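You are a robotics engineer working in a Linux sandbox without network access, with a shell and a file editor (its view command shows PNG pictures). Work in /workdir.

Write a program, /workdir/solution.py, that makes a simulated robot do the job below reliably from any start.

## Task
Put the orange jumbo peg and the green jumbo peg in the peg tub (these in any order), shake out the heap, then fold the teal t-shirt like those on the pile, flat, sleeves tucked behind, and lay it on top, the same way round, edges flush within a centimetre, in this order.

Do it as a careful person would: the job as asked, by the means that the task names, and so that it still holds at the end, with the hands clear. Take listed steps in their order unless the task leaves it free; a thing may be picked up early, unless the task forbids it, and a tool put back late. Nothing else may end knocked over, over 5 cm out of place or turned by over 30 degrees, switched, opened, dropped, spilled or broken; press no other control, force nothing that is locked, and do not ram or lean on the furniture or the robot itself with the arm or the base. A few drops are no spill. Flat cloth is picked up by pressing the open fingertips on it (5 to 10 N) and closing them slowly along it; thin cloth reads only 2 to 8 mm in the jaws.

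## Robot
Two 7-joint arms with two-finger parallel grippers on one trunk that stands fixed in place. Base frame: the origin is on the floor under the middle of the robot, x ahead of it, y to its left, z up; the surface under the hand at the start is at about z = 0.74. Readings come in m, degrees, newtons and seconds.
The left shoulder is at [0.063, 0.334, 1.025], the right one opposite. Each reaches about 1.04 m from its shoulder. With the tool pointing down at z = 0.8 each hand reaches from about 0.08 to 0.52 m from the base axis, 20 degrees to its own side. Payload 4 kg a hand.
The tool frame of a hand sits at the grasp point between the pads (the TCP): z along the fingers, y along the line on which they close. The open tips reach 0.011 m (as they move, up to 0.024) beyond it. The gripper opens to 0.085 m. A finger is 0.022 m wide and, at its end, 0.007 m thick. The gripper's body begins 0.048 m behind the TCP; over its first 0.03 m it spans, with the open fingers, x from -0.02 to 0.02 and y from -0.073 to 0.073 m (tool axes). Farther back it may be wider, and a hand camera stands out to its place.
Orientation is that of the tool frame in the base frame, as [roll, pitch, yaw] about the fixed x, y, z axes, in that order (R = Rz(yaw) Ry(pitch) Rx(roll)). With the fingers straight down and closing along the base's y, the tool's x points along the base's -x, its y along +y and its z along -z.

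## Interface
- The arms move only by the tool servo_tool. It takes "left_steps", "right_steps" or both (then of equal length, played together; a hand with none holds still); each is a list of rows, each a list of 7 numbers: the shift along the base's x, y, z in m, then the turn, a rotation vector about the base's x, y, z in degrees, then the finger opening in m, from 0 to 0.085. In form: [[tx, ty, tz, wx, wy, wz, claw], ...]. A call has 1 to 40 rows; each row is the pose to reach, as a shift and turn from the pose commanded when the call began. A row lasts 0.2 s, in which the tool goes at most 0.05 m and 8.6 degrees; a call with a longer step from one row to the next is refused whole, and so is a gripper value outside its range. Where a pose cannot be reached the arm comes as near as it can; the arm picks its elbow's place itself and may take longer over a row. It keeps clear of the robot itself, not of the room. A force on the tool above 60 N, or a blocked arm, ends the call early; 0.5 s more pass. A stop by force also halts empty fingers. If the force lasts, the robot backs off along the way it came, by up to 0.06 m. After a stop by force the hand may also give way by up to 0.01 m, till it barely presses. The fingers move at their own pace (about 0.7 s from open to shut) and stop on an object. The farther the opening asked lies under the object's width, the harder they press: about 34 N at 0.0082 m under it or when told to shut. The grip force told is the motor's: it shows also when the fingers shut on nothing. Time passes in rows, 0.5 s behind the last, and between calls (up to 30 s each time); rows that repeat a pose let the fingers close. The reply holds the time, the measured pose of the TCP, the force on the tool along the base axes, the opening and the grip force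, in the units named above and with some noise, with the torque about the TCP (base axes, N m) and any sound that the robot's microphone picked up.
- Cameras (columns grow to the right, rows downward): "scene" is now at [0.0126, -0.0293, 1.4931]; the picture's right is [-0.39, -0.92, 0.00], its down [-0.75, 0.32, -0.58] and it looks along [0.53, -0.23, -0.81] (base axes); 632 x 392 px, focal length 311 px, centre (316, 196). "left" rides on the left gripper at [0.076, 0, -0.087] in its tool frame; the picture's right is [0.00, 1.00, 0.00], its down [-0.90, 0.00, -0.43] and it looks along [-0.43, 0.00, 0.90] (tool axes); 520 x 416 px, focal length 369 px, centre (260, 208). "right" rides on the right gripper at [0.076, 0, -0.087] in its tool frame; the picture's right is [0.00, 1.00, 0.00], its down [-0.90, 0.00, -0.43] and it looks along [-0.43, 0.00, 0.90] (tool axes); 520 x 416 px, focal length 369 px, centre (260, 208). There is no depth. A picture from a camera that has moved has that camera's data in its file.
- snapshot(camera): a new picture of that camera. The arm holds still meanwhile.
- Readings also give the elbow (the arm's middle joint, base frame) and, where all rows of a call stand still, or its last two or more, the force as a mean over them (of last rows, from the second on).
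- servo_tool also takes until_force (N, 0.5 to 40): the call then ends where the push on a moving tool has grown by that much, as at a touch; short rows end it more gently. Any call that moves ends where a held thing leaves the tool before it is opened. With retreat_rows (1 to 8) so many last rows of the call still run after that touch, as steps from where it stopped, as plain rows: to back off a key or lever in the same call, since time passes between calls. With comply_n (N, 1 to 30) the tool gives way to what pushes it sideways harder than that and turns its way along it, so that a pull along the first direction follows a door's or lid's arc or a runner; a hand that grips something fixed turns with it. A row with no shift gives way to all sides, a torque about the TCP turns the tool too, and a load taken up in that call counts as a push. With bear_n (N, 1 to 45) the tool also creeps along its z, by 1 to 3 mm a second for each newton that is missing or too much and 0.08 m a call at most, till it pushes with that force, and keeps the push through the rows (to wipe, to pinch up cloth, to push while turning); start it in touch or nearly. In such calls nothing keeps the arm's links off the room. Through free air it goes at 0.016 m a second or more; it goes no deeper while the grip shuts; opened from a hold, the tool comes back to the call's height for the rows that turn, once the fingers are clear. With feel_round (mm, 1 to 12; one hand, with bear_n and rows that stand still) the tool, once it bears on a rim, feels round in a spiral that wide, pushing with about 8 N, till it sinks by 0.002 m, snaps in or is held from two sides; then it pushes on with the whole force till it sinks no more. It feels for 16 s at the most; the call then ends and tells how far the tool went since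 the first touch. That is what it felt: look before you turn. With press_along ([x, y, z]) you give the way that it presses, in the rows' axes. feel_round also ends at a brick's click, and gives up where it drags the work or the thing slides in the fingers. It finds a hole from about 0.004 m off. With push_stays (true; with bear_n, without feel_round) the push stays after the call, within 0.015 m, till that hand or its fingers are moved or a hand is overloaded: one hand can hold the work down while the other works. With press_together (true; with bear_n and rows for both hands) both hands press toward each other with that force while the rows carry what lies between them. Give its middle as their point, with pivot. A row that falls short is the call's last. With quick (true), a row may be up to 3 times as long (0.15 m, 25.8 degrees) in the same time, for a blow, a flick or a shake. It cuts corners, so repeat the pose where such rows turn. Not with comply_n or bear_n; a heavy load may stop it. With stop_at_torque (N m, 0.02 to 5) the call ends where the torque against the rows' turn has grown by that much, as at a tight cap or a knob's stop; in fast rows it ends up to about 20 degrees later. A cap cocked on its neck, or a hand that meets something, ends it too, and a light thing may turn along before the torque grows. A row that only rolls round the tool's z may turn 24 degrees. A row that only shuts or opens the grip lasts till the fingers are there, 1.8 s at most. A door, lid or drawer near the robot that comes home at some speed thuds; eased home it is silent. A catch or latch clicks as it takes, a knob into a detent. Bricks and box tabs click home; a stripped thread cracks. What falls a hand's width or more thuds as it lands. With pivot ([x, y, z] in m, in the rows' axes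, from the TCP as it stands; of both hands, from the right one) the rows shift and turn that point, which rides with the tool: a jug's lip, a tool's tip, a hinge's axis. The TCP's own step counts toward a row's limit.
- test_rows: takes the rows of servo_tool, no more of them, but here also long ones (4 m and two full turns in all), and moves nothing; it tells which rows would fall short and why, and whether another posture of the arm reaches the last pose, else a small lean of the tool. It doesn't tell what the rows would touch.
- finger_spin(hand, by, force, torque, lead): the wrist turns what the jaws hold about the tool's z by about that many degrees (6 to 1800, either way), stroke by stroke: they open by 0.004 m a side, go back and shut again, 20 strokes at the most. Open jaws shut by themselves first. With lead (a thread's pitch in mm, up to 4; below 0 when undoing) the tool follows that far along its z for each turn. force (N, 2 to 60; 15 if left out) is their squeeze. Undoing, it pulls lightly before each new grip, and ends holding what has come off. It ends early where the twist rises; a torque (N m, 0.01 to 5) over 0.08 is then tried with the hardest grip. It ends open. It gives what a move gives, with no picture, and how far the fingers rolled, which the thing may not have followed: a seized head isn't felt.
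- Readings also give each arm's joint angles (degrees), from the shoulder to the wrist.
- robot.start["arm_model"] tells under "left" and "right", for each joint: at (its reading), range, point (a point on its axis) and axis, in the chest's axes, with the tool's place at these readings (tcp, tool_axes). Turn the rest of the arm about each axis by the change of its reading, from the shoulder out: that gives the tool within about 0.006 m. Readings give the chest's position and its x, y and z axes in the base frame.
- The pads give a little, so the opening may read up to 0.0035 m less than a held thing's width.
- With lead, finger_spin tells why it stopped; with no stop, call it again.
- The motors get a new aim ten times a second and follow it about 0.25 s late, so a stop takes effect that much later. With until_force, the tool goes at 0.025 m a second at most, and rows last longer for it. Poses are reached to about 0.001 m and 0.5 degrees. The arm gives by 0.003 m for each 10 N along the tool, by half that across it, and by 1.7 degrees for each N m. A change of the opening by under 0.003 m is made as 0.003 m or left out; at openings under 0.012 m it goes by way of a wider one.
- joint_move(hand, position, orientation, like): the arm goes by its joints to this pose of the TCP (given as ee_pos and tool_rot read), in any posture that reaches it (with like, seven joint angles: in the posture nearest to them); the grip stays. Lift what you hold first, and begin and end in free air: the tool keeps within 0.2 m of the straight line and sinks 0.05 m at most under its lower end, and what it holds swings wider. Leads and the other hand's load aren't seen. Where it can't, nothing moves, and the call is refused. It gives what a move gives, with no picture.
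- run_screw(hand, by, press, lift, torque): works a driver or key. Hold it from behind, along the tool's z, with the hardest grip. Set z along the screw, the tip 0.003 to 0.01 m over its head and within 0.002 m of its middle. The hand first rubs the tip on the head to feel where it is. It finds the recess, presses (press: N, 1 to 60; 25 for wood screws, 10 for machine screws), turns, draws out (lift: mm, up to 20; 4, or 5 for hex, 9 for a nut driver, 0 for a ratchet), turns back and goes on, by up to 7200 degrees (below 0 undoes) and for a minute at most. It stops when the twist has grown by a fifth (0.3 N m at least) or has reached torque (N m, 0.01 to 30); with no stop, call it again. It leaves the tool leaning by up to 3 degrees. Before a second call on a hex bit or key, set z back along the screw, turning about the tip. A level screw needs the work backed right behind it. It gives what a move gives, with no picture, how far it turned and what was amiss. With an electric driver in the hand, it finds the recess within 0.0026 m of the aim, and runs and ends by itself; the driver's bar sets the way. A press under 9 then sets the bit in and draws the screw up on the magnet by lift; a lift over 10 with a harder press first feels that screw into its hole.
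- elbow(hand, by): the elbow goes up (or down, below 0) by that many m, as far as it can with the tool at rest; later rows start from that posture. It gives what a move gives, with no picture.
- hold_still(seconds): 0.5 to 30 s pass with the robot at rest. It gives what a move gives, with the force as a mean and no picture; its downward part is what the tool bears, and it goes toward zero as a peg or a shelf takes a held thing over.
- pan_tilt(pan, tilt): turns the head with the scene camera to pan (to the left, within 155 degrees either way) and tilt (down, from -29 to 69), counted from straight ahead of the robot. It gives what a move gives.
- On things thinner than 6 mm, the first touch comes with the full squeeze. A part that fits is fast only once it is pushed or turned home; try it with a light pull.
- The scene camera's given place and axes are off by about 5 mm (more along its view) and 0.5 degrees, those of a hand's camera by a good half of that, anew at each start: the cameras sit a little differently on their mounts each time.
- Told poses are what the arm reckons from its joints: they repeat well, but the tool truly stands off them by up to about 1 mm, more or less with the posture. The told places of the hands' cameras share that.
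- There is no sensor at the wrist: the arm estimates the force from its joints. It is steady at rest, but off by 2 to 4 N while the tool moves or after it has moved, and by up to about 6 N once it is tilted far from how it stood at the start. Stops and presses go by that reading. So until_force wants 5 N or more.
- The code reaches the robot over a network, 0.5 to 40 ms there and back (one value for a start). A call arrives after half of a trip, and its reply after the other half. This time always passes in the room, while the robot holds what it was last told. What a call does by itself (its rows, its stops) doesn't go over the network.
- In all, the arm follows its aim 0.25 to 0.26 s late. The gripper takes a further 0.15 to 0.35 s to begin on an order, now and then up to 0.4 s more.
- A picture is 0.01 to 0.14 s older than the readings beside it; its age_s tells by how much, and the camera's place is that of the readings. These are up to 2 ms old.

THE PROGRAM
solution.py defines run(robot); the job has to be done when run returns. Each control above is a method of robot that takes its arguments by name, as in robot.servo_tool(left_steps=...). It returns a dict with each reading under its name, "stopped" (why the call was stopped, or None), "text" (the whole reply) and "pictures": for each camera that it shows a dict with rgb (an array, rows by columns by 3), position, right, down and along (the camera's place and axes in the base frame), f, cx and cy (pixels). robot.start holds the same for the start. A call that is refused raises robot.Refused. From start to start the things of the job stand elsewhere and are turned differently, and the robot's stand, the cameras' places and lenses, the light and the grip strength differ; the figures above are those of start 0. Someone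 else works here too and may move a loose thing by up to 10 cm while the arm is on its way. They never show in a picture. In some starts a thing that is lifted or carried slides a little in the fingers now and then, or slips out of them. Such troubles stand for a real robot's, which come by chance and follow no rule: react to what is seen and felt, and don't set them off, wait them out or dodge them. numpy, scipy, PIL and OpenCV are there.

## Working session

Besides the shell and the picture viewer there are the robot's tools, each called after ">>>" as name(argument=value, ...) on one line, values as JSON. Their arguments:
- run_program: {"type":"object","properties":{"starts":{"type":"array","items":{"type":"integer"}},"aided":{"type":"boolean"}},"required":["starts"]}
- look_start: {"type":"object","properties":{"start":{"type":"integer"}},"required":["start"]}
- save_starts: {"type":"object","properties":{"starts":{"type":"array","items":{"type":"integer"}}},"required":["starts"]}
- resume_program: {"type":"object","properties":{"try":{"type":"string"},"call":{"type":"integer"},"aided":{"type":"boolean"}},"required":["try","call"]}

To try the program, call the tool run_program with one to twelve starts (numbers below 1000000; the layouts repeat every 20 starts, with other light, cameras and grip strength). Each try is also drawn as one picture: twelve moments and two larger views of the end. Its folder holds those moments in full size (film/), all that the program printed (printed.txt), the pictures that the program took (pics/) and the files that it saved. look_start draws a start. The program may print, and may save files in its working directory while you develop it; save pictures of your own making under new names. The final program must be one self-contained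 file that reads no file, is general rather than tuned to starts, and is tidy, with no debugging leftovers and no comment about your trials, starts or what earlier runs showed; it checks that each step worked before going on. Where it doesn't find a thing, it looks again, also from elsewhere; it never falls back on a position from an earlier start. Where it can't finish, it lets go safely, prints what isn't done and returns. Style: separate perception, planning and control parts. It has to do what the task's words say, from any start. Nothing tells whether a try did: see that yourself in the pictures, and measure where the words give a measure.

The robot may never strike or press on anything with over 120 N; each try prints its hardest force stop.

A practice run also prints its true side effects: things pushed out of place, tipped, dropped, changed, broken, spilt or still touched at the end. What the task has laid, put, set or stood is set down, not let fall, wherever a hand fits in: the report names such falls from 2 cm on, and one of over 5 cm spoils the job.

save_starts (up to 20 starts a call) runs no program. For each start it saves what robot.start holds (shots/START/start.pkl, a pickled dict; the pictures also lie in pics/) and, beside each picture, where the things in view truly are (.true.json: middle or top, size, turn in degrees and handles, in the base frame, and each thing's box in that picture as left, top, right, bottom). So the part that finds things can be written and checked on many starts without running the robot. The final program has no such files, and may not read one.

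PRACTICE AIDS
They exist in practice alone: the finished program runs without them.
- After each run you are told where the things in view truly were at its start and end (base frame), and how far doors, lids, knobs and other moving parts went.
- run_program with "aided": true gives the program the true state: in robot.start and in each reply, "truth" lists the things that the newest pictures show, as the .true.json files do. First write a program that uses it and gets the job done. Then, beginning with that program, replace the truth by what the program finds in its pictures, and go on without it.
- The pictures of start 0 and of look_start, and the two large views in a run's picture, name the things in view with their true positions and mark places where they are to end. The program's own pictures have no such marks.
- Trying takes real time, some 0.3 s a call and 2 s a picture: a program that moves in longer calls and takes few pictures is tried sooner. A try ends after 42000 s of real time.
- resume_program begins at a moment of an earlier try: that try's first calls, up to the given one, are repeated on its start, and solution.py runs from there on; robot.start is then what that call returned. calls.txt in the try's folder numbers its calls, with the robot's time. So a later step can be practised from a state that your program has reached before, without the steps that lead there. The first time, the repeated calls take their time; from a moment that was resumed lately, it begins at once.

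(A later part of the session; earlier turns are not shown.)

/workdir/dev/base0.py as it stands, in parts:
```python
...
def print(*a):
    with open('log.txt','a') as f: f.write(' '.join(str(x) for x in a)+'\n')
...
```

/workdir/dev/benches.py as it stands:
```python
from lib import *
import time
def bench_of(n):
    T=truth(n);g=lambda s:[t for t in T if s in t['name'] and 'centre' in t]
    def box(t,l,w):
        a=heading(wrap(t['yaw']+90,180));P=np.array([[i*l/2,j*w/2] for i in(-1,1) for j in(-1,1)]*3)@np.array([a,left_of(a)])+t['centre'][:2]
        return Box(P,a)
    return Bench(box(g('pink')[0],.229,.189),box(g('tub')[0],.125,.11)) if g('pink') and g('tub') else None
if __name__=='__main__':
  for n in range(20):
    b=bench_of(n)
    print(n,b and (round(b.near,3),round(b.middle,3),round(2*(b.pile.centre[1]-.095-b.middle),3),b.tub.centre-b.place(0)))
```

```bash
cd /workdir && diff old/src018/30_planning.py src/30_planning.py; diff old/src018/40_control.py src/40_control.py; diff old/src018/50_job.py src/50_job.py; diff old/src018/20_perception.py src/20_perception.py; cat dev/hooks.py dev/common.py
```

```text
68c68
<     def __init__(self, tip, edge, stance, swings, best):
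---
>     def __init__(self, tip, edge, stance, best, swings):
262c262
<     """A pinch at the shirt's side goes over to its mirror place behind a crease, and wipes the edge flat as it leaves."""
---
>     """A pinch at the shirt's side rolls over to its mirror place behind a crease, and wipes the edge flat as it leaves."""
265,269c265,270
<     path = [(-radius * np.cos(a), 0.012 + 0.75 * radius * np.sin(a), -10 * a) for a in np.radians([45, 90, 135, 165, 180])]
<     path += [(radius + 0.03, 0.018, -30), (radius + 0.035, 0.11, -15)]
<     return [Stop(at(grip, TABLE + 0.005), jaws, True)] + [
<         Stop(at(fit.place(crease, along) + by * inward, TABLE + up), jaws,
<              favour=at(np.tan(np.radians(swing)) * inward, -1.0)) for by, up, swing in path]
---
>     path = [(-radius, 0.005, 40)]
>     path += [(-radius * np.cos(a), 0.014 + 0.7 * radius * np.sin(a), swing)
>              for a, swing in zip(np.radians([45, 90, 135, 165, 180]), (20, -5, -30, -45, -50))]
>     path += [(radius + 0.03, 0.02, -50), (radius + 0.05, 0.11, -30)]
>     return [Stop(at(fit.place(crease, along) + by * inward, TABLE + up), jaws, True,
>                  at(np.tan(np.radians(swing)) * inward, -1.0)) for by, up, swing in path]
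272,279d272
< # Paths of the fingertips as (along the pile from its middle, height above its top, swing of the fingers):
< # the folded strip's lower half is drawn onto the pile, and the upper half goes over it.
< FROM_TABLE = ([(0.08, 0.44, 0), (0.075, 0.385, 0), (0.0, 0.35, 0), (-0.105, 0.295, 0), (-0.115, 0.235, 0)],
<               [(-0.075, 0.195, -15), (-0.015, 0.145, -30), (0.04, 0.075, -38), (0.063, 0.028, -38),
<                (0.115, 0.03, -38), (0.12, 0.13, -15)])
< FROM_PILE = ([(0.08, 0.45, 0), (0.075, 0.4, 0), (0.0, 0.365, 0), (-0.105, 0.31, 0), (-0.115, 0.25, 0)],
<              [(-0.07, 0.21, 0), (0.0, 0.16, 0), (0.065, 0.08, 0), (0.097, 0.022, 0),
<               (0.125, 0.028, 0), (0.13, 0.13, 0)])
281c274
<            ((15, 28, 0), (25, 28, 0), (35, 32, 0), (45, 36, 0), (25, 45, -20), (25, 50, -35))]
---
>            ((20, 25, 0), (30, 30, 0), (45, 36, 0), (25, 45, -20), (25, 50, -35))]
284,304c277,302
< def pile_stops(pile, grips, floor, stances, amend):
<     """The strip is lifted by its shoulders and folded in half onto the pile.
< 
<     amend shifts the hem along and across the pile, and then the collar likewise.
<     """
<     pair = Pair({hand: at(grips[hand], floor) for hand in HANDS}, dict.fromkeys(HANDS, 0.0))
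< 
<     def stop(centre, z, facing, best=0, swings=(-45, -30, -15, 0, 15, 30, 45)):
<         return {hand: Swing(at(centre + SIDE[hand] * pair.span / 2 * heading(facing), z), facing, stances[hand],
<                             swings, best) for hand in HANDS}
< 
<     if floor < PILE_TOP:
<         paths, lift = FROM_TABLE, [(0.025, 0.08), (0.125, 0.28), (0.165, 0.47)]
<     else:
<         paths, lift = FROM_PILE, [(-0.04, 0.1), (-0.09, 0.22), (-0.06, 0.36)]
<     stops = [stop(pair.centre, floor + 0.005, pair.bearing, swings=())]
<     stops += [stop(pair.centre + by * heading(pair.bearing - 90), floor + up, pair.bearing) for by, up in lift]
<     for path, (ahead, aside) in zip(paths, (amend[:2], amend[2:])):
<         stops += [stop(pile.place(along + ahead, aside), PILE_TOP + up, bearing(pile.left), swing)
<                   for along, up, swing in path]
<     return stops
---
> def swing_stops(box, floor, half_span, stances, path):
>     """Stops for both hands astride a box's middle line, from rows of (along it, height, best swing, other swings)."""
>     return [{hand: Swing(at(box.place(along, SIDE[hand] * half_span), floor + up), bearing(box.left), stances[hand], *swings)
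>              for hand in HANDS} for along, up, *swings in path]
> 
> 
> def half_fold_stops(strip, length, stances):
>     """The shoulders draw the strip into easy reach and go over onto the hem; the fingers wipe the collar flat."""
>     start, free = 0.036 - strip.length / 2, range(-30, 31, 10)
>     nearer = max(0.02, strip.place(strip.length / 2, 0.0)[0] - 0.675)
>     crease, radius = length + 0.01 - strip.length / 2 - nearer, length - 0.041
>     path = [(start, 0.005, 0, ()), (start - nearer, 0.025, 0, free)]
>     path += [(crease - radius * np.cos(a), 0.02 + 0.92 * radius * np.sin(a), swing, free)
>              for a, swing in zip(np.radians([25, 55, 90, 125, 155]), (0, 0, -15, -30, -38))]
>     path += [(crease + radius + ahead, up, swing, free)
>              for ahead, up, swing in ((0.0, 0.028, -38), (0.052, 0.03, -38), (0.057, 0.13, -15))]
>     return swing_stops(strip, TABLE, 0.067, stances, path)
> 
> 
> def stack_stops(packet, floor, pile, stances):
>     """The folded shirt is lifted by its fold, hung over the pile's far edge and drawn onto the pile."""
>     grip, free = 0.032 - packet.length / 2, (-15, 15, 30)
>     lift = [(grip, 0.005, 0, ())] + [(grip + ahead, up, 0, free) for ahead, up in ((0.03, 0.1), (0.09, 0.2), (0.11, 0.28))]
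>     lay = [(along, up, 0, free) for along, up in ((0.115, 0.235), (0.115, 0.17), (0.06, 0.15), (-0.01, 0.09))]
>     lay += [(grip + ahead, up, 0, free) for ahead, up in ((0.02, 0.04), (0.0, 0.014), (-0.035, 0.02), (-0.04, 0.12))]
>     return swing_stops(packet, floor, 0.062, stances, lift) + swing_stops(pile, PILE_TOP, 0.062, stances, lay)
130,131c130,139
<     def pinch(self, poses, floor=TABLE, thickness=0.01, gap=PINCH_GAP):
<         """Press the open fingertips on the cloth and close them slowly along it."""
---
>     def pinch(self, poses, floor=TABLE, thickness=0.01, outward=None):
>         """Press the open fingertips on the cloth and close them slowly along it.
> 
>         Where a hand has a way outward, only the finger on that side travels, so that the rest of the cloth stays put.
>         """
>         gap, lead = self.PINCH_GAP, dict.fromkeys(poses, np.zeros(3))
>         for hand, way in (outward or {}).items():
>             jaws = heading(poses[hand].jaws)
>             lead[hand] = at(np.sign(jaws @ way) * gap / 2 * jaws, 0.0)
> 
134c142
<                 shift=(floor + clear + 0.011 * abs(pose.rot.as_matrix()[2, 0]) - pose.tip[2]) * UP)
---
>                 shift=lead[hand] + (floor + clear + 0.011 * abs(pose.rot.as_matrix()[2, 0]) - pose.tip[2]) * UP)
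140,142c148,152
<             shares = [1.0] * (2 + round(thickness / 0.003)) + [0.8, 0.6, 0.4, 0.2, 0.0, 0.0]
<             stopped = self.arms.play({hand: [self.arms.pose[hand].but(gap=share * gap) for share in shares]
<                                       for hand in poses}, bear_n=float(7 + bias), press_along=[0, 0, -1])
---
>             shares = [1.0] * (2 + round(thickness / 0.003)) + [0.8, 0.6, 0.4, 0.2, 0.0, 0.0, 0.0]
>             stopped = self.arms.play(
>                 {hand: [self.arms.pose[hand].but(gap=share * gap, shift=(before - 1) * lead[hand])
>                         for before, share in zip([1.0] + shares, shares)] for hand in poses},
>                 bear_n=float(7 + bias), press_along=[0, 0, -1])
276c276
<                 if lifts < 8 and in_line and fit.shows_top and fit.turn_up > 0.013:
---
>                 if lifts < 8 and in_line and fit.shows_top and fit.turn_up > 0.018:
289a290,299
>     def handle(self, track, floor, thickness, outward, pause=1):
>         """Pinch with both hands at a track's start, follow it with a rest at one of its stops, and let go."""
>         self.arms.park(*HANDS)
>         self.hands.hover(track[0])
>         self.hands.pinch(track[0], floor, thickness, outward)
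>         if pause > 1:
>             self.hands.carry(track[1:pause], step=0.03, rest=8)
>         self.hands.carry(track[pause:-2], step=0.025)
>         self.hands.release(track[-2:])
> 
293,294c303,304
<         sleeve = cloth.extreme(outward, fit.place(side * 0.2, 0.12), 0.09) - 0.02 * outward
<         corner = cloth.extreme(outward, fit.place(side * 0.16, SHIRT_LENGTH - 0.035), 0.02) - 0.014 * outward
---
>         sleeve = cloth.extreme(outward, fit.place(side * 0.2, 0.12), 0.09) - 0.018 * outward
>         corner = cloth.extreme(outward, fit.place(side * 0.16, SHIRT_LENGTH - 0.04), 0.02) - 0.012 * outward
298,299c308,309
<             paths = [side_fold_stops(fit, grip, self.planner.easiest_jaws(hand, grip, bearing(outward), 0.006),
<                                      side * 0.103) for hand, grip in zip(hands, grips)]
---
>             paths = [side_fold_stops(fit, grip, self.planner.easiest_jaws(hand, grip, bearing(fit.down), 0.02),
>                                      side * 0.099) for hand, grip in zip(hands, grips)]
303,307c313,314
<         self.arms.park(*HANDS)
<         self.hands.hover(track[0])
<         self.hands.pinch(track[0], thickness=0.016)
<         self.hands.carry(track[1:-2], step=0.025)
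<         self.hands.release(track[-2:])
---
>         far = max(HANDS, key=lambda hand: track[0][hand].tip[:2] @ fit.down)
>         self.handle(track, TABLE, 0.016, {far: fit.down})
316,328c323,336
<     def lay_on_pile(self, grips, floor, amend):
<         track = self.planner.best_track(pile_stops(self.bench.pile, grips, floor, each, amend) for each in STANCES)
<         self.arms.park(*HANDS)
<         self.hands.hover(track[0])
<         if floor < PILE_TOP:
<             self.hands.pinch(track[0])
<         else:
<             self.hands.pinch(track[0], floor, 0.022, 0.034)
<         self.hands.carry(track[1:5], rest=3)
<         self.hands.carry(track[5:-2], step=0.025)
<         self.hands.release(track[-2:])
<         self.arms.park("right")
<         return Cloth(self.look.from_above("left", self.bench.pile.centre, 0.42), self.bench.pile.centre, PILE_TOP + 0.008, 0.25)
---
>     def fold_in_half(self, strip):
>         track = self.planner.best_track(half_fold_stops(strip.box, 0.222, each) for each in STANCES)
>         self.handle(track, TABLE, 0.012, dict.fromkeys(HANDS, -strip.box.ahead))
>         return self.folded(sum(pose.tip[:2] for pose in track[-3].values()) / 2 - 0.07 * strip.box.ahead, TABLE)
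> 
>     def folded(self, place, floor):
>         hand = "left" if place[1] > -0.05 else "right"
>         self.arms.park(OTHER[hand])
>         return Cloth(self.look.from_above(hand, place, 0.42), place, floor + 0.012, 0.25)
> 
>     def lay_on_pile(self, packet, floor):
>         track = self.planner.best_track(stack_stops(packet, floor, self.bench.pile, each) for each in STANCES)
>         self.handle(track, floor, 0.026, dict.fromkeys(HANDS, -packet.ahead), 5)
>         return self.folded(self.bench.pile.centre, PILE_TOP)
9c9
< SHIRT_WIDTH, SHIRT_LENGTH, NECK_HALF = 0.32, 0.425, 0.054
---
> SHIRT_WIDTH, SHIRT_LENGTH, NECK_HALF = 0.32, 0.432, 0.054
346c346
<         return self.hem > 0.78 and self.cover > 0.6 and self.spill < 0.025
---
>         return self.hem > 0.78 and self.cover > 0.6 and self.spill < 0.028
350c350
<         return self.hem > 0.72 and self.top > 0.55 and self.turn_up < 0.09
---
>         return self.hem > 0.72 and self.top > 0.55 and self.turn_up < 0.1
354c354
<         return self.shows_hem and self.shows_top and self.cover > 0.93 and self.turn_up < 0.013
---
>         return self.shows_hem and self.top > 0.67 and self.cover > 0.93 and self.turn_up < 0.018
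366,376d365
< 
<     def shoulders(self):
<         return {hand: self.box.place(0.019 - self.box.length / 2, SIDE[hand] * 0.067) for hand in HANDS}
< 
< 
< def shoulders_on_pile(cloth, pile):
<     """Pinch points at the edge of the folded shirt's shoulders; the print tells its top layer from the hem below."""
<     print_along, print_across = pile.local(cloth.emblem)
<     across = {hand: print_across + SIDE[hand] * 0.064 for hand in HANDS}
<     ends = side_edges(pile.local(cloth.points)[:, ::-1], list(across.values()), 0.016)[:, 1]
<     return {hand: pile.place(np.fmin(end, print_along + 0.13) - 0.004, across[hand]) for hand, end in zip(HANDS, ends)}

# ================= DEV ONLY =================
import time as _time, traceback as _tb
np.set_printoptions(precision=3,suppress=True,linewidth=200)
def log(*a):
    with open('log.txt','a') as f: f.write(' '.join(str(x) for x in a)+'\n')
CAP=720
class Spy:
    def __init__(s,r): s.r=r;s.start=r.start;s.Refused=r.Refused;s.n=0;s.t=_time.time();s.truth=r.start.get('truth')
    def shirt(s):
        for t in s.truth or []:
            if 'teal' in t['name']: return t
    def __getattr__(s,name):
        f=getattr(s.r,name)
        def g(**k):
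            try: rep=f(**k)
            except s.Refused as e:
                log('REFUSED',name,str(e)[:300]);raise
            s.n+=1
            if rep.get('time',0)>CAP and name=='joint_move': raise TimeoutError('cap')
            if rep.get('truth'): s.truth=rep['truth']
            if name=='snapshot':
                t=s.shirt()
                log(f'#{s.n} snap',k['camera'],*(['own',np.array(t['own_corners']).ravel(),'neck',t['neck'],'open',t['lies_open'],'top',t['top_z'],'corners',np.array(t['corners']).ravel()] if t and rep.get('truth') else []))
            elif 'time' in rep:
                hs=[h for h in HANDS if h+'_steps' in k or k.get('hand')==h]
                o={a:b for a,b in k.items() if not a.endswith('_steps') and a not in('position','orientation','like','hand')}
                n=len(k.get('left_steps') or k.get('right_steps') or [])
                log(f'#{s.n}',name[:5],n,o or '',f"t={rep['time']} real={_time.time()-s.t:.0f}",('STOP '+rep['stopped'][:110]) if rep['stopped'] else '',*[l[:160] for l in rep['text'].split('\n') if 'reach' in l or 'sound' in l or 'heard' in l])
                for h in hs: log('     ',h[0],np.array(rep[h+'_ee_pos']),'F',rep[h+'_contact_force'],'gap',rep[h+'_finger_gap'],rep[h+'_grasp_force'],'q',np.array(rep[h+'_joint angles']).round().astype(int))
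            return rep
        return g
def _spy_on(cls,name,show):
    f=getattr(cls,name)
    def g(*a,**k):
        t=_time.time();r=f(*a,**k);log('  >',name,show(r,*a[1:]),f'({_time.time()-t:.1f}s)' if _time.time()-t>1 and cls is Planner else '');return r
    setattr(cls,name,g)
_spy_on(Planner,'track',lambda r,*a:(round(r[1],2),r[0] and {h[0]:[int(round(np.degrees(np.arccos(min(1,-t[h].ahead[2]))))) for t in r[0]] for h in r[0][0]}))
_spy_on(Job,'trailing_tip',lambda r,*a:r)
_shake=ClothHands.shake
def _shake2(s,*a,**k):
    _shake(s,*a,**k)
ClothHands.shake=_shake2
_spy_on(Job,'lay_by_tips',lambda r,*a:'done')
_spy_on(Job,'lay_by_hem',lambda r,*a:'done')
_spy_on(Job,'lay_by_shoulders',lambda r,*a:'done')
_spy_on(Job,'shake_out',lambda r,*a:'done')
_fi=ShirtFit.__init__
def _fi2(s,c):
    _fi(s,c);log(f'  > FIT area {c.area:.3f} front {c.front_up} cover {s.cover:.2f} spill {s.spill:.3f} hem {s.hem:.2f} top {s.top:.2f} up {s.turn_up:.3f} down {bearing(s.down):.0f} collar',s.collar)
ShirtFit.__init__=_fi2
_hf=hangs_front_on
def hangs_front_on(*a):
    r=_hf(*a);log('  > front_on',r);return r
def dev(fn):
    def run(robot):
        try: fn(Spy(robot))
        except Exception: log(_tb.format_exc());print('EXC',_tb.format_exc()[-100:])
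    return run
```

```bash
cd /workdir && cat dev/pile.py dev/strips.py dev/packs.py dev/lib.py; ls runs | tail -30
```

```text
"""pile.py run starts [which,..] [cols]: strip and pile views"""
import sys,re
from lib import *
def marks(run,n,key):
    d=f'/workdir/runs/{run}_start{n}';L=open(d+'/log.txt').read().split('\n')
    fs=sorted(glob.glob(d+'/pics/*.png'),key=lambda f:int(os.path.basename(f).split('_')[0]));fs=[f for f in fs if '/000_' not in f];k=-1;row=[]
    for l in L:
        if ' snap ' in l: k+=1
        if key in l and fs[k] not in row: row.append(fs[k])
    return row
def pile_of(run,n):
    for f in sorted(glob.glob(f'/workdir/runs/{run}_start{n}/pics/*left.png'))[1:4]:
        v=V(f);p,w=find_patch(v,'pink',v.position[:2],PILE_TOP-.01,.3,.015)
        if p is not None and w:
            b=pile_box(p)
            if np.linalg.norm(b.centre-v.position[:2])<.12: return b,f
def pileview(f,b,label='',half=.17,cell=.001,z=PILE_TOP+.008):
    v=V(f);m=Map(v,at(b.centre,z),half,cell);im=disp(m)
    cv2.polylines(im,[px(m,[b.place(i*b.length/2,j*b.width/2) for i,j in((1,1),(1,-1),(-1,-1),(-1,1))])],True,(255,255,255))
    cv2.putText(im,label,(4,18),0,.6,(255,255,0),2);return im
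if __name__=='__main__':
    ims=[];run=sys.argv[1]
    for n in sys.argv[2].split(','):
        b,f0=pile_of(run,n);fs=marks(run,n,'OVERHANG')
        for k in eval('['+sys.argv[3]+']'):
            if k=='p': ims.append(pileview(f0,b,n+' pile',z=PILE_TOP-.01))
            elif k<len(fs): ims.append(pileview(fs[k],b,n+':'+os.path.basename(fs[k])[:3]))
    mont(ims,int(sys.argv[4]) if len(sys.argv)>4 else 5,'/workdir/view/a.png',1)
"""strips.py run starts offsets cols: views round the strip picture"""
import sys
from pile import *
ims=[];run=sys.argv[1]
for n in sys.argv[2].split(','):
    fs=sorted(glob.glob(f'/workdir/runs/{run}_start{n}/pics/*t.png'),key=lambda f:int(os.path.basename(f).split('_')[0]))
    for s in marks(run,n,'STRIP'):
        i=fs.index(s);v=V(s);c=Cloth(v,v.position[:2]+[0.07,0]);ctr=(c.points.min(0)+c.points.max(0))/2
        for k in eval('['+sys.argv[3]+']'):
            im=disp(Map(V(fs[i+k]),at(ctr,TABLE+.008),.26,.0014))
            if k==0: im=np.ascontiguousarray(im[:,90:-90])
            cv2.putText(im,n+':'+os.path.basename(fs[i+k])[:3],(4,18),0,.6,(255,255,0),2);ims.append(im)
cols=int(sys.argv[4]);rows=[np.hstack(ims[i:i+cols]) for i in range(0,len(ims),cols)]
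mont(rows,1,'/workdir/view/a.png',1)
import sys
from pile import *
ims=[];run=sys.argv[1]
for n in sys.argv[2].split(','):
    b,f0=pile_of(run,n)
    for f in marks(run,n,'PACKET'):
        v=V(f);c=Cloth(v,v.position[:2],TABLE+.012,.25);ims.append(pileview(f,squared_box(c.points,heading(0)),n+' packet '+os.path.basename(f)[:3],z=TABLE+.012,half=.15))
    for f in marks(run,n,'OVERHANG')[:int(sys.argv[3])]: ims.append(pileview(f,b,n+':'+os.path.basename(f)[:3],half=.15))
mont(ims,int(sys.argv[4]),'/workdir/view/a.png',1)
from util import *
import runpy
_s=''.join(open(f).read() for f in sorted(glob.glob('/workdir/src/*.py')))
exec(compile(_s,'src','exec'),globals())
def V(f): return View(loadpic(f),None if 'scene' in f else OPEN)
def pics(pat): return sorted(glob.glob('/workdir/runs/'+pat+'.png'))
def truth(n): return json.load(open(f'/workdir/shots/{n%20}/pics/000_scene.true.json'))['things']
def disp(m): return np.ascontiguousarray((np.clip(m.rgb,0,1)*255).astype('u1').transpose(1,0,2)[::-1,::-1])
def px(m,P):
    c=m.cells(np.atleast_2d(P));n=m.rgb.shape[0];return np.round(np.c_[n-1-c[:,1],n-1-c[:,0]]).astype(np.int32)
def drawfit(c,f,label=''):
    im=disp(c.map);e=(c.mask^ndimage.binary_erosion(c.mask)).T[::-1,::-1];im[e]=(255,255,255)
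    if f:
        cv2.polylines(im,[px(c.map,[f.place(*p) for p in BODY])],True,(255,0,0))
        cv2.putText(im,f'c{f.cover:.2f} s{f.spill:.2f} h{f.hem:.2f} t{f.top:.2f}',(4,40),0,.6,(255,255,0),2)
    cv2.putText(im,label+f' A{c.area:.3f} {"F" if c.front_up else ""} {"" if c.whole else "cut"}',(4,18),0,.6,(255,255,0),2)
    return im
017_start66
017_start71
017_start73
017_start74
017_start75
017_start79
018_start80
018_start81
018_start82
018_start83
018_start85
018_start87
018_start88
018_start89
018_start92
018_start93
018_start94
018_start97
019_start100
019_start101
019_start102
019_start104
019_start106
019_start108
019_start110
019_start111
019_start113
019_start115
019_start116
019_start119
```

```bash
cd /workdir/dev && python3 pile.py 018 81,82,83,85,87,88,92,93,94 "0" 5 && cp ../view/a.png ../view/b.png && python3 strips.py 018 81,82,85,88,92,93,94,83 "-2,-1,0" 6
```

```text
(no output)
```

View /workdir/view/b.png

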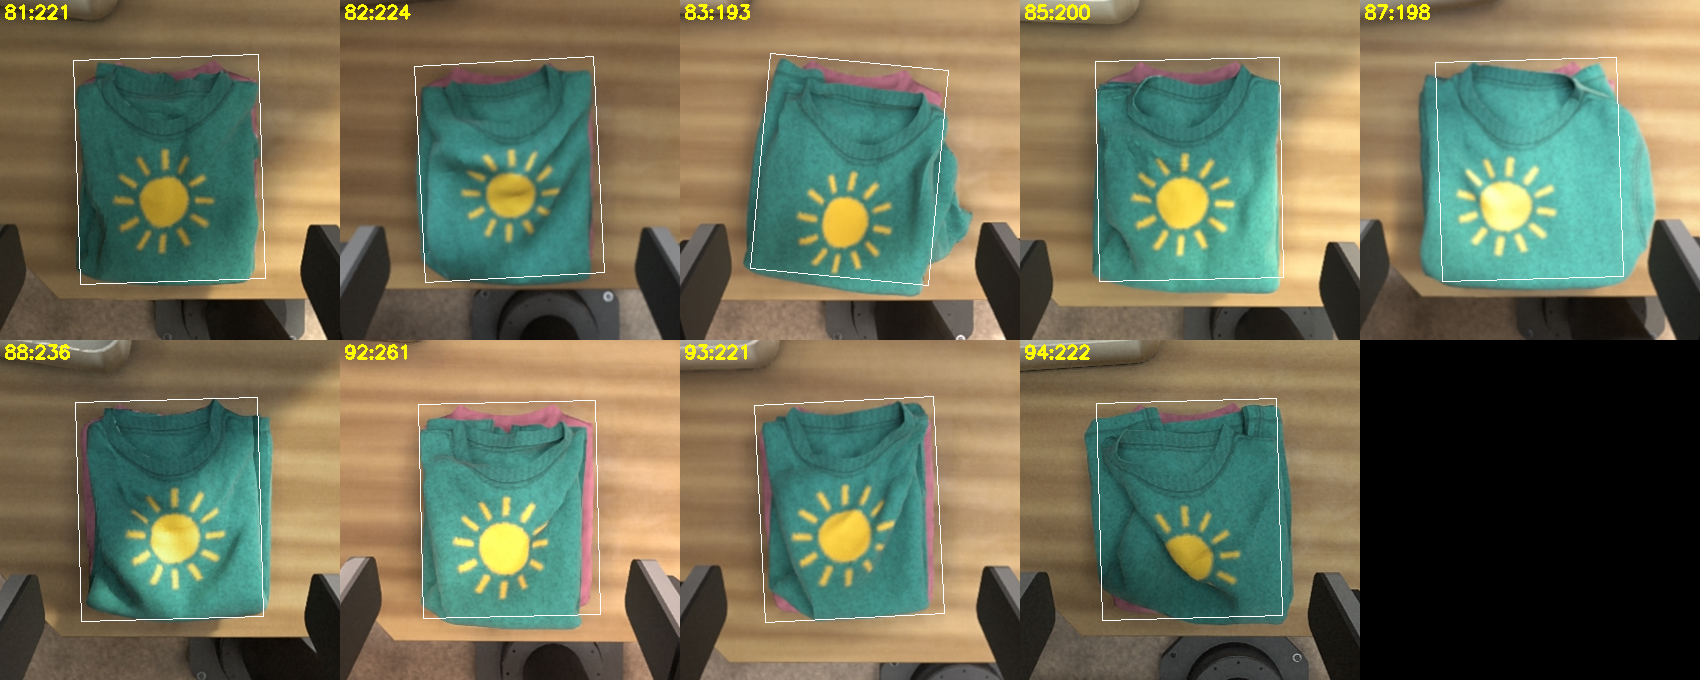

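View /workdir/view/a.png

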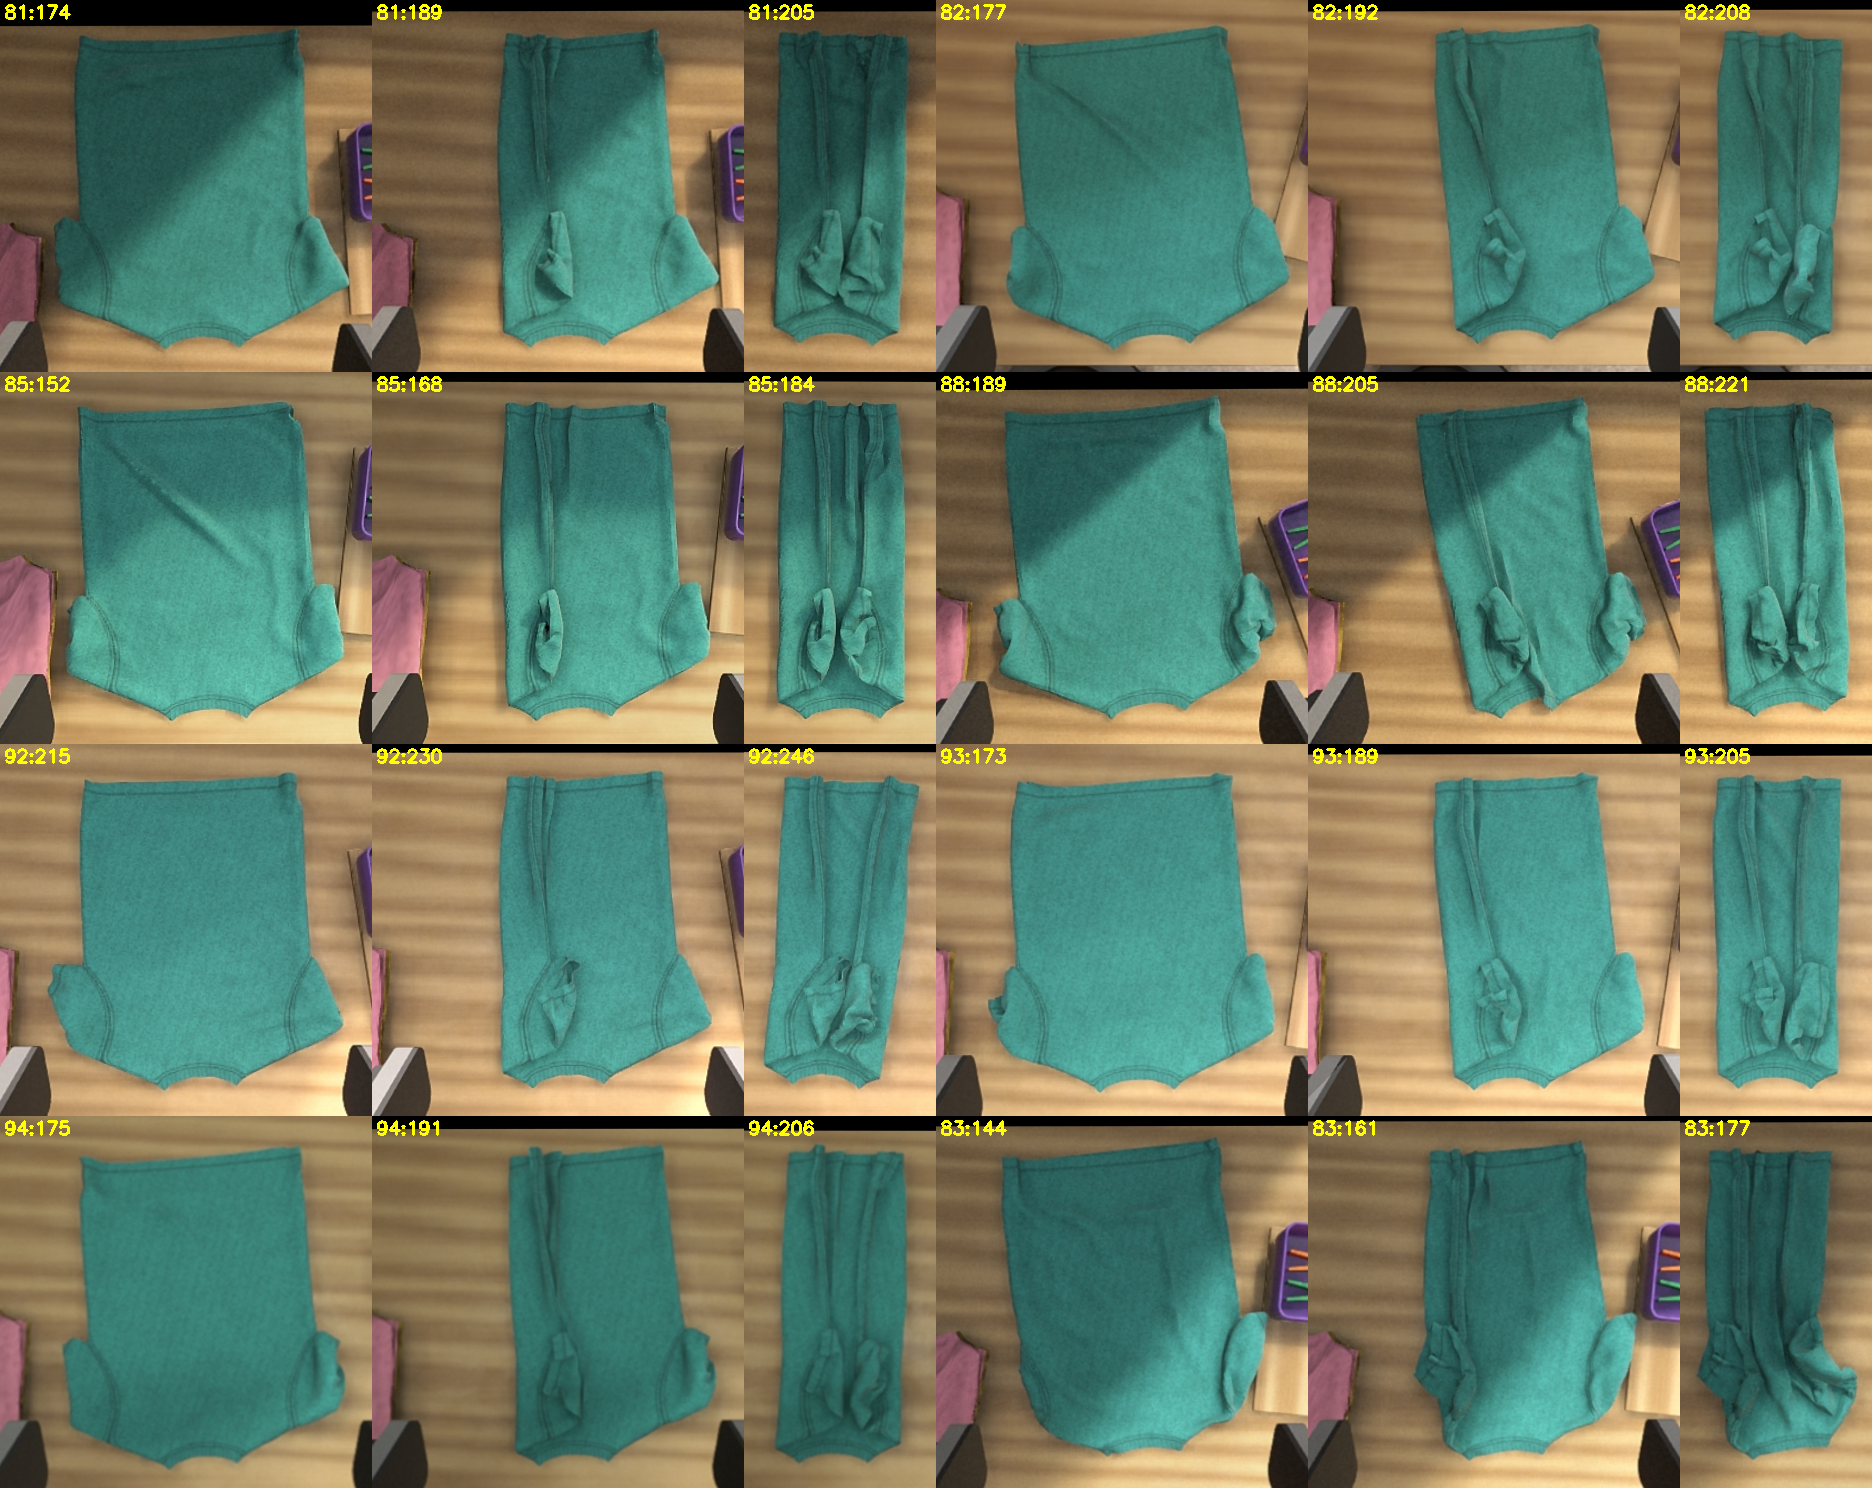

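```bash
cd /workdir && ls dev old; cat dev/common.py; cat dev/e.py; grep -n "STRIP" -B3 -A60 runs/018_start94/log.txt | cut -c1-220 | head -120; sed -n 200,226p runs/018_start94/calls.txt | cut -c1-150
```

```text
dev:
base0.py
benches.py
common.py
e.py
e1.py
fits.py
hang.py
hooks.py
kin0.py
last.py
lib.py
mk.sh
mock.py
packs.py
pile.py
seq.py
show.py
strips.py
t.py
t2.py
t3.py
tv.py
util.py
x.py

old:
src018

from benches import *
import pickle
exec(open('x.py').read().split('SNAP=')[0])
# dry run of the folding steps on saved pictures with a stand-in robot
from pile import marks
start=pickle.load(open('/workdir/shots/19/start.pkl','rb'))
class R:
    Refused=KeyError
    def __init__(s): s.start=start
job=Job(R());A=job.arms
def play(rows,**o):
    for h,r in rows.items():
        for a,b in zip([A.pose[h]]+r,r): assert np.linalg.norm(a.p-b.p)<.05 and a.angle_to(b)<8.6
        A.pose[h]=r[-1]
A.play=play;A.travel=lambda h,p:A.pose.__setitem__(h,p);A.holds=lambda h,t:t<0.005;A.turn_head=lambda *a:0
A.body=lambda h:A.kinematics[h].body(A.kinematics[h].posture(np.array([0.36,0.46*SIDE[h],1.1]),tool(15*SIDE[h],75)))
cur=[None];A.view=lambda c:cur[0]
def cl(f):
    v=V(f);cur[0]=v;return Cloth(v,v.position[:2]+[0.07,0])
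_t=Planner.track
def tr(s,*a):
    r=_t(s,*a);print('   ',round(r[1],2),r[0] and {h[0]:[int(round(np.degrees(np.arccos(min(1,-t[h].ahead[2]))))) for t in r[0]] for h in r[0][0]},r[0] and [round(wrap(p.jaws,180)) for p in r[0][0].values()]);return r
Planner.track=tr
for n in (81,88,93,94,92,87):
    print(n);job.bench=job.planner.bench=bench_of(n%20)
    c=cl(marks('018',n,'> FIT')[-1]);f=ShirtFit(c)
    s=Strip(cl(marks('018',n,'STRIP')[0]),f.down)
    job.fold_in_half(s)
    pk=Box(np.array([s.box.place(a-max(.02,s.box.place(.216,0)[0]-.675),b) for a in(.016,.238) for b in(-.09,.09)]*3),s.box.ahead)
    job.lay_on_pile(pk,TABLE);job.lay_on_pile(job.bench.pile,PILE_TOP)
388-#169 joint 0  t=446.2 real=2612 
389-      r [ 0.557 -0.19   1.209] F [1.5, 0.3, -0.9] gap 0.0848 0.1 q [ 20  11  -1  70   9  76 -22]
390-#170 snap right
391:  > STRIP [ 0.668 -0.174] -1.4937301451493832 0.4382968319907312 [86 85 85 84 84 85 85 86 88 87 87 86 86 87 85 84 84 83 80]
392:  > STRIP[86 85 85 84 84 83 84 84 87 87 86 86 87 87 86 84 83 83 82]
393-  > track (0.89, {'l': [15, 15, 21, 33, 21, 21, 15, 15, 15, 21, 33, 33, 21, 15, 21], 'r': [28, 28, 28, 31, 40, 31, 28, 28, 28, 31, 40, 31, 31, 28, 28]}) 
394-#171 joint 0  t=449.2 real=2614 
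395-      r [ 0.36  -0.46   1.101] F [0.7, 0.4, -1.0] gap 0.0848 0.1 q [-24  -9   2 106  -3  68  12]
396-#172 joint 0  t=452.8 real=2617 
397-      l [ 0.47  -0.081  0.868] F [-0.8, 0.4, -2.1] gap 0.0853 0.1 q [ 39  40   0  84 -16  47  63]
398-#173 joint 0  t=459.3 real=2621 
399-      r [ 0.464 -0.274  0.862] F [0.4, 0.3, -0.1] gap 0.0848 0.0 q [-12  31   1 111 -37  50 128]
400-#174 servo 4  t=461.1 real=2631 
401-      l [ 0.47  -0.095  0.774] F [0.7, 0.5, -1.6] gap 0.0421 0.0 q [ 38  49  -3  87 -17  35  65]
402-      r [ 0.465 -0.246  0.773] F [1.9, -0.2, -1.6] gap 0.0421 0.1 q [-13  43  -6 114 -45  35 137]
403-#175 servo 11 {'bear_n': 7.0, 'press_along': [0, 0, -1]} t=469.6 real=2751 
404-      l [ 0.473 -0.096  0.77 ] F [2.9, 0.6, 7.0] gap 0.0076 3.8 q [ 38  50  -3  87 -17  34  65]
405-      r [ 0.468 -0.245  0.769] F [3.5, 0.1, 7.2] gap 0.0016 27.0 q [-14  43  -7 115 -45  34 138]
406-#176 servo 24  t=475.0 real=2815 
407-      l [0.609 0.209 1.238] F [-0.6, 1.7, -0.6] gap 0.0019 32.1 q [  7  26   5  40 -16  98  83]
408-      r [0.61  0.058 1.237] F [0.0, 0.1, -0.2] gap 0.0016 26.2 q [ 30  25   0  53 -14  65  71]
409-#177 servo 28  t=481.9 real=2894 
410-      l [0.608 0.21  0.832] F [0.4, 1.6, -1.2] gap 0.0019 32.2 q [  6  55   6  62 -21  78  91]
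411-      r [0.613 0.057 0.83 ] F [0.9, 2.2, -1.4] gap 0.0016 25.7 q [ 20  65  -2  46 -30  76  76]
412-#178 servo 1  t=483.2 real=2909 
413-      l [0.608 0.21  0.832] F [0.8, 1.5, -1.3] gap 0.0259 0.1 q [  6  55   6  62 -21  78  91]
414-      r [0.613 0.057 0.83 ] F [0.9, 2.2, -1.3] gap 0.0265 0.0 q [ 20  65  -2  46 -30  76  76]
415-#179 servo 6  t=484.9 real=2924 
416-      l [0.665 0.211 0.934] F [-2.5, 0.4, -1.4] gap 0.0259 0.0 q [  4  61   2  31 -18 102  82]
417-      r [0.664 0.058 0.932] F [2.5, 1.1, -2.2] gap 0.0265 0.2 q [ 21  55  -1  45 -27  71  77]
418-#180 servo 1  t=486.4 real=2925 
419-      r [0.664 0.058 0.932] F [2.3, 1.2, -1.6] gap 0.0853 0.1 q [ 21  55  -1  45 -27  71  77]
420-#181 joint 0  t=490.4 real=2928 
421-      r [ 0.36  -0.461  1.099] F [1.4, 1.1, -1.4] gap 0.0853 0.2 q [-24  -9   2 106  -3  68  12]
422-#182 servo 1  t=492.1 real=2929 
423-      l [0.665 0.211 0.934] F [-0.6, -0.9, -0.7] gap 0.0853 0.0 q [  3  61   2  31 -18 102  82]
424-#183 joint 0  t=499.0 real=2933 
425-      l [0.511 0.133 1.049] F [-0.8, 1.1, -1.0] gap 0.0853 0.0 q [ 34  11   2 100  17  49 -40]
426-#184 snap left
427-  > OVERHANG [ 0.005 -0.005  0.008  0.012] print [-0.044 -0.003] amend [0. 0. 0. 0.]
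428-  > track (0.54, {'l': [15, 15, 15, 15, 21, 21, 15, 15, 15, 15, 15, 15, 21, 15, 15], 'r': [28, 28, 28, 31, 40, 31, 28, 28, 28, 28, 28, 28, 28, 28, 28]}) 
429-#185 joint 0  t=502.6 real=2936 
430-      l [0.36 0.46 1.1 ] F [0.3, -0.3, -0.2] gap 0.0853 0.0 q [-25  -9   1 106  -3  68  12]
431-#186 joint 0  t=509.0 real=2940 
432-      l [0.62  0.219 0.91 ] F [-1.0, 1.6, -1.5] gap 0.0853 0.0 q [  4  41   2  75 -18  64 -87]
433-#187 joint 0  t=513.4 real=2943 
434-      r [0.626 0.032 0.903] F [1.7, 0.3, -1.3] gap 0.0853 0.0 q [ 20  50   0  63 -30  61  85]
435-#188 servo 4  t=515.2 real=2956 
436-      l [0.621 0.203 0.829] F [-1.0, 2.0, -2.2] gap 0.0343 0.0 q [  5  47   1  79 -20  54 -85]
437-      r [0.626 0.058 0.829] F [0.7, 1.7, -1.7] gap 0.0335 0.0 q [ 23  56   0  64 -32  54  87]
438-#189 servo 15 {'bear_n': 7.0, 'press_along': [0, 0, -1]} t=524.5 real=3213 
439-      l [0.622 0.203 0.814] F [-3.4, 1.6, 7.1] gap 0.0073 5.8 q [  5  48   1  80 -20  52 -84]
440-      r [0.626 0.06  0.811] F [-1.2, 1.1, 7.4] gap 0.0016 25.4 q [ 23  57  -1  65 -33  52  88]
441-#190 servo 17  t=528.5 real=3286 
442-      l [0.613 0.206 1.25 ] F [0.4, 0.7, -0.2] gap 0.0024 35.1 q [  7  28   5  36 -16 100 -98]
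443-      r [0.614 0.059 1.246] F [1.5, 0.9, -2.2] gap 0.0016 25.5 q [ 32  26   5  50 -17  68  72]
444-#191 servo 29  t=534.8 real=3408 
445-      l [0.631 0.207 0.826] F [-1.2, -0.1, -0.6] gap 0.0024 36.1 q [  4  41  -3  96 -23  29 -76]
446-      r [0.641 0.061 0.826] F [0.6, 0.9, -0.8] gap 0.0016 25.3 q [ 22  58  -2  60 -30  55  85]
447-#192 servo 1  t=536.1 real=3439 
448-      l [0.63  0.206 0.826] F [0.5, -0.2, -0.7] gap 0.0265 0.1 q [  4  41  -3  96 -23  29 -76]
449-      r [0.641 0.061 0.825] F [0.7, 0.9, -0.9] gap 0.0265 0.1 q [ 22  58  -2  60 -30  55  85]
450-#193 servo 6  t=538.0 real=3467 
451-      l [0.669 0.208 0.935] F [0.0, -0.1, -1.1] gap 0.0265 0.2 q [  3  46  -3  59 -13  74 -93]
452-      r [0.674 0.062 0.932] F [1.2, 0.5, -1.5] gap 0.0265 0.0 q [ 22  57   2  42 -29  73  77]
```

```bash
cd /workdir && ls runs/018_start81 runs/018_start81/film; cat runs/018_start81/printed.txt | head; grep -E "snap .* own" runs/019_start116/log.txt | tail -12 | cut -c1-260; python3 -c "
import json
for t in json.load(open('shots/0/pics/000_scene.true.json'))['things']:
    if 'shirt' in t['name']: print(t)
"
```

```text
runs/018_start81:
calls.txt
film
film.png
log.txt
pics
printed.txt
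solution.py

runs/018_start81/film:
00_0s.png
01_24s.png
02_45s.png
03_81s.png
04_105s.png
05_137s.png
06_183s.png
07_232s.png
08_293s.png
09_365s.png
10_458s.png
11_539s.png
EXC f"the {hand} hand doesn't hold the shirt")
<run_path>.Trouble: the left hand doesn't hold the shirt

#169 snap right own [ 0.803 -0.012  0.752  0.825 -0.212  0.742  0.528 -0.274  0.748  0.512 -0.076  0.763] neck [0.391, -0.124, 0.743] open 0.73 top 0.772 corners [ 0.396 -0.025  0.743  0.45  -0.272  0.75   0.825 -0.212  0.753  0.798  0.038  0.751]
#177 snap scene own [ 0.803 -0.013  0.753  0.81  -0.148  0.747  0.517 -0.132  0.75   0.511 -0.075  0.763] neck [0.392, -0.125, 0.743] open 0.54 top 0.774 corners [ 0.395 -0.025  0.743  0.399 -0.193  0.745  0.813 -0.167  0.744  0.798  0.037  0.751]
#185 snap right own [ 0.804 -0.001  0.752  0.803 -0.105  0.753  0.513 -0.086  0.76   0.507 -0.035  0.765] neck [0.388, -0.086, 0.742] open 0.49 top 0.78 corners [ 0.394  0.009  0.744  0.396 -0.153  0.744  0.803 -0.122  0.742  0.802  0.049  0.751]
#193 snap scene own [ 0.666 -0.009  0.753  0.672 -0.136  0.752  0.584 -0.078  0.756  0.6   -0.006  0.75 ] neck [0.643, -0.071, 0.774] open 0.27 top 0.787 corners [ 0.475  0.023  0.765  0.499 -0.167  0.751  0.671 -0.168  0.742  0.662  0.041  0.752]
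#200 snap right own [ 0.666 -0.008  0.75   0.67  -0.138  0.753  0.582 -0.078  0.756  0.599 -0.006  0.749] neck [0.685, -0.061, 0.745] open 0.29 top 0.776 corners [ 0.472  0.023  0.762  0.497 -0.167  0.75   0.668 -0.169  0.742  0.661  0.044  0.751]
#208 snap scene own [0.605 0.285 0.824 0.637 0.169 0.815 0.605 0.213 0.91  0.602 0.293 0.895] neck [0.643, 0.232, 0.828] open 0.1 top 1.034 corners [0.594 0.334 1.002 0.596 0.144 0.981 0.66  0.142 0.841 0.663 0.332 0.855]
#211 snap scene own [0.587 0.288 0.794 0.604 0.146 0.785 0.51  0.209 0.798 0.524 0.294 0.792] neck [0.598, 0.238, 0.788] open 0.28 top 0.816 corners [0.405 0.328 0.799 0.408 0.138 0.795 0.593 0.127 0.782 0.591 0.328 0.787]
#218 snap left own [0.587 0.287 0.795 0.604 0.146 0.785 0.504 0.21  0.796 0.524 0.294 0.792] neck [0.592, 0.241, 0.791] open 0.31 top 0.814 corners [0.383 0.325 0.79  0.4   0.137 0.788 0.593 0.127 0.781 0.591 0.328 0.786]
#226 snap scene own [0.609 0.284 0.807 0.634 0.17  0.797 0.612 0.21  0.885 0.604 0.289 0.88 ] neck [0.646, 0.224, 0.834] open 0.11 top 1.028 corners [0.596 0.334 1.007 0.608 0.135 0.922 0.67  0.113 0.862 0.676 0.33  0.866]
#229 snap scene own [0.606 0.287 0.79  0.612 0.139 0.77  0.532 0.21  0.802 0.539 0.29  0.792] neck [0.594, 0.228, 0.793] open 0.29 top 0.816 corners [0.408 0.329 0.784 0.409 0.138 0.793 0.606 0.13  0.767 0.61  0.318 0.794]
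#236 snap left own [0.606 0.288 0.789 0.613 0.139 0.769 0.53  0.211 0.801 0.539 0.29  0.792] neck [0.589, 0.229, 0.794] open 0.31 top 0.818 corners [0.395 0.326 0.795 0.401 0.144 0.787 0.606 0.131 0.766 0.61  0.319 0.794]
#238 snap scene own [0.606 0.288 0.789 0.613 0.139 0.769 0.53  0.211 0.801 0.539 0.29  0.792] neck [0.589, 0.229, 0.794] open 0.31 top 0.818 corners [0.395 0.326 0.795 0.401 0.144 0.787 0.606 0.131 0.766 0.61  0.319 0.794]
{'name': 'teal t-shirt', 'centre': [0.523, -0.099, 0.775], 'corners': [[0.404, -0.106, 0.751], [0.495, -0.205, 0.742], [0.616, -0.101, 0.747], [0.532, 0.004, 0.747]], 'top_z': 0.857, 'own_corners': [[0.567, -0.107, 0.741], [0.517, -0.126, 0.742], [0.408, -0.109, 0.741], [0.563, -0.042, 0.741]], 'lies_open': 0.18, 'neck': [0.494, -0.099, 0.796], 'box': [232, 176, 307, 241]}
{'name': 'folded pink t-shirt', 'centre': [0.398, 0.175, 0.771], 'size': [0.189, 0.229, 0.021], 'yaw': -88.0, 'tilt': 0, 'foot_top_z': [0.761, 0.782], 'box': [130, 235, 220, 336]}
{'name': 'folded yellow t-shirt', 'centre': [0.408, 0.179, 0.75], 'size': [0.189, 0.229, 0.021], 'yaw': -89.0, 'tilt': 0, 'foot_top_z': [0.738, 0.762], 'box': [146, 239, 220, 337]}
```

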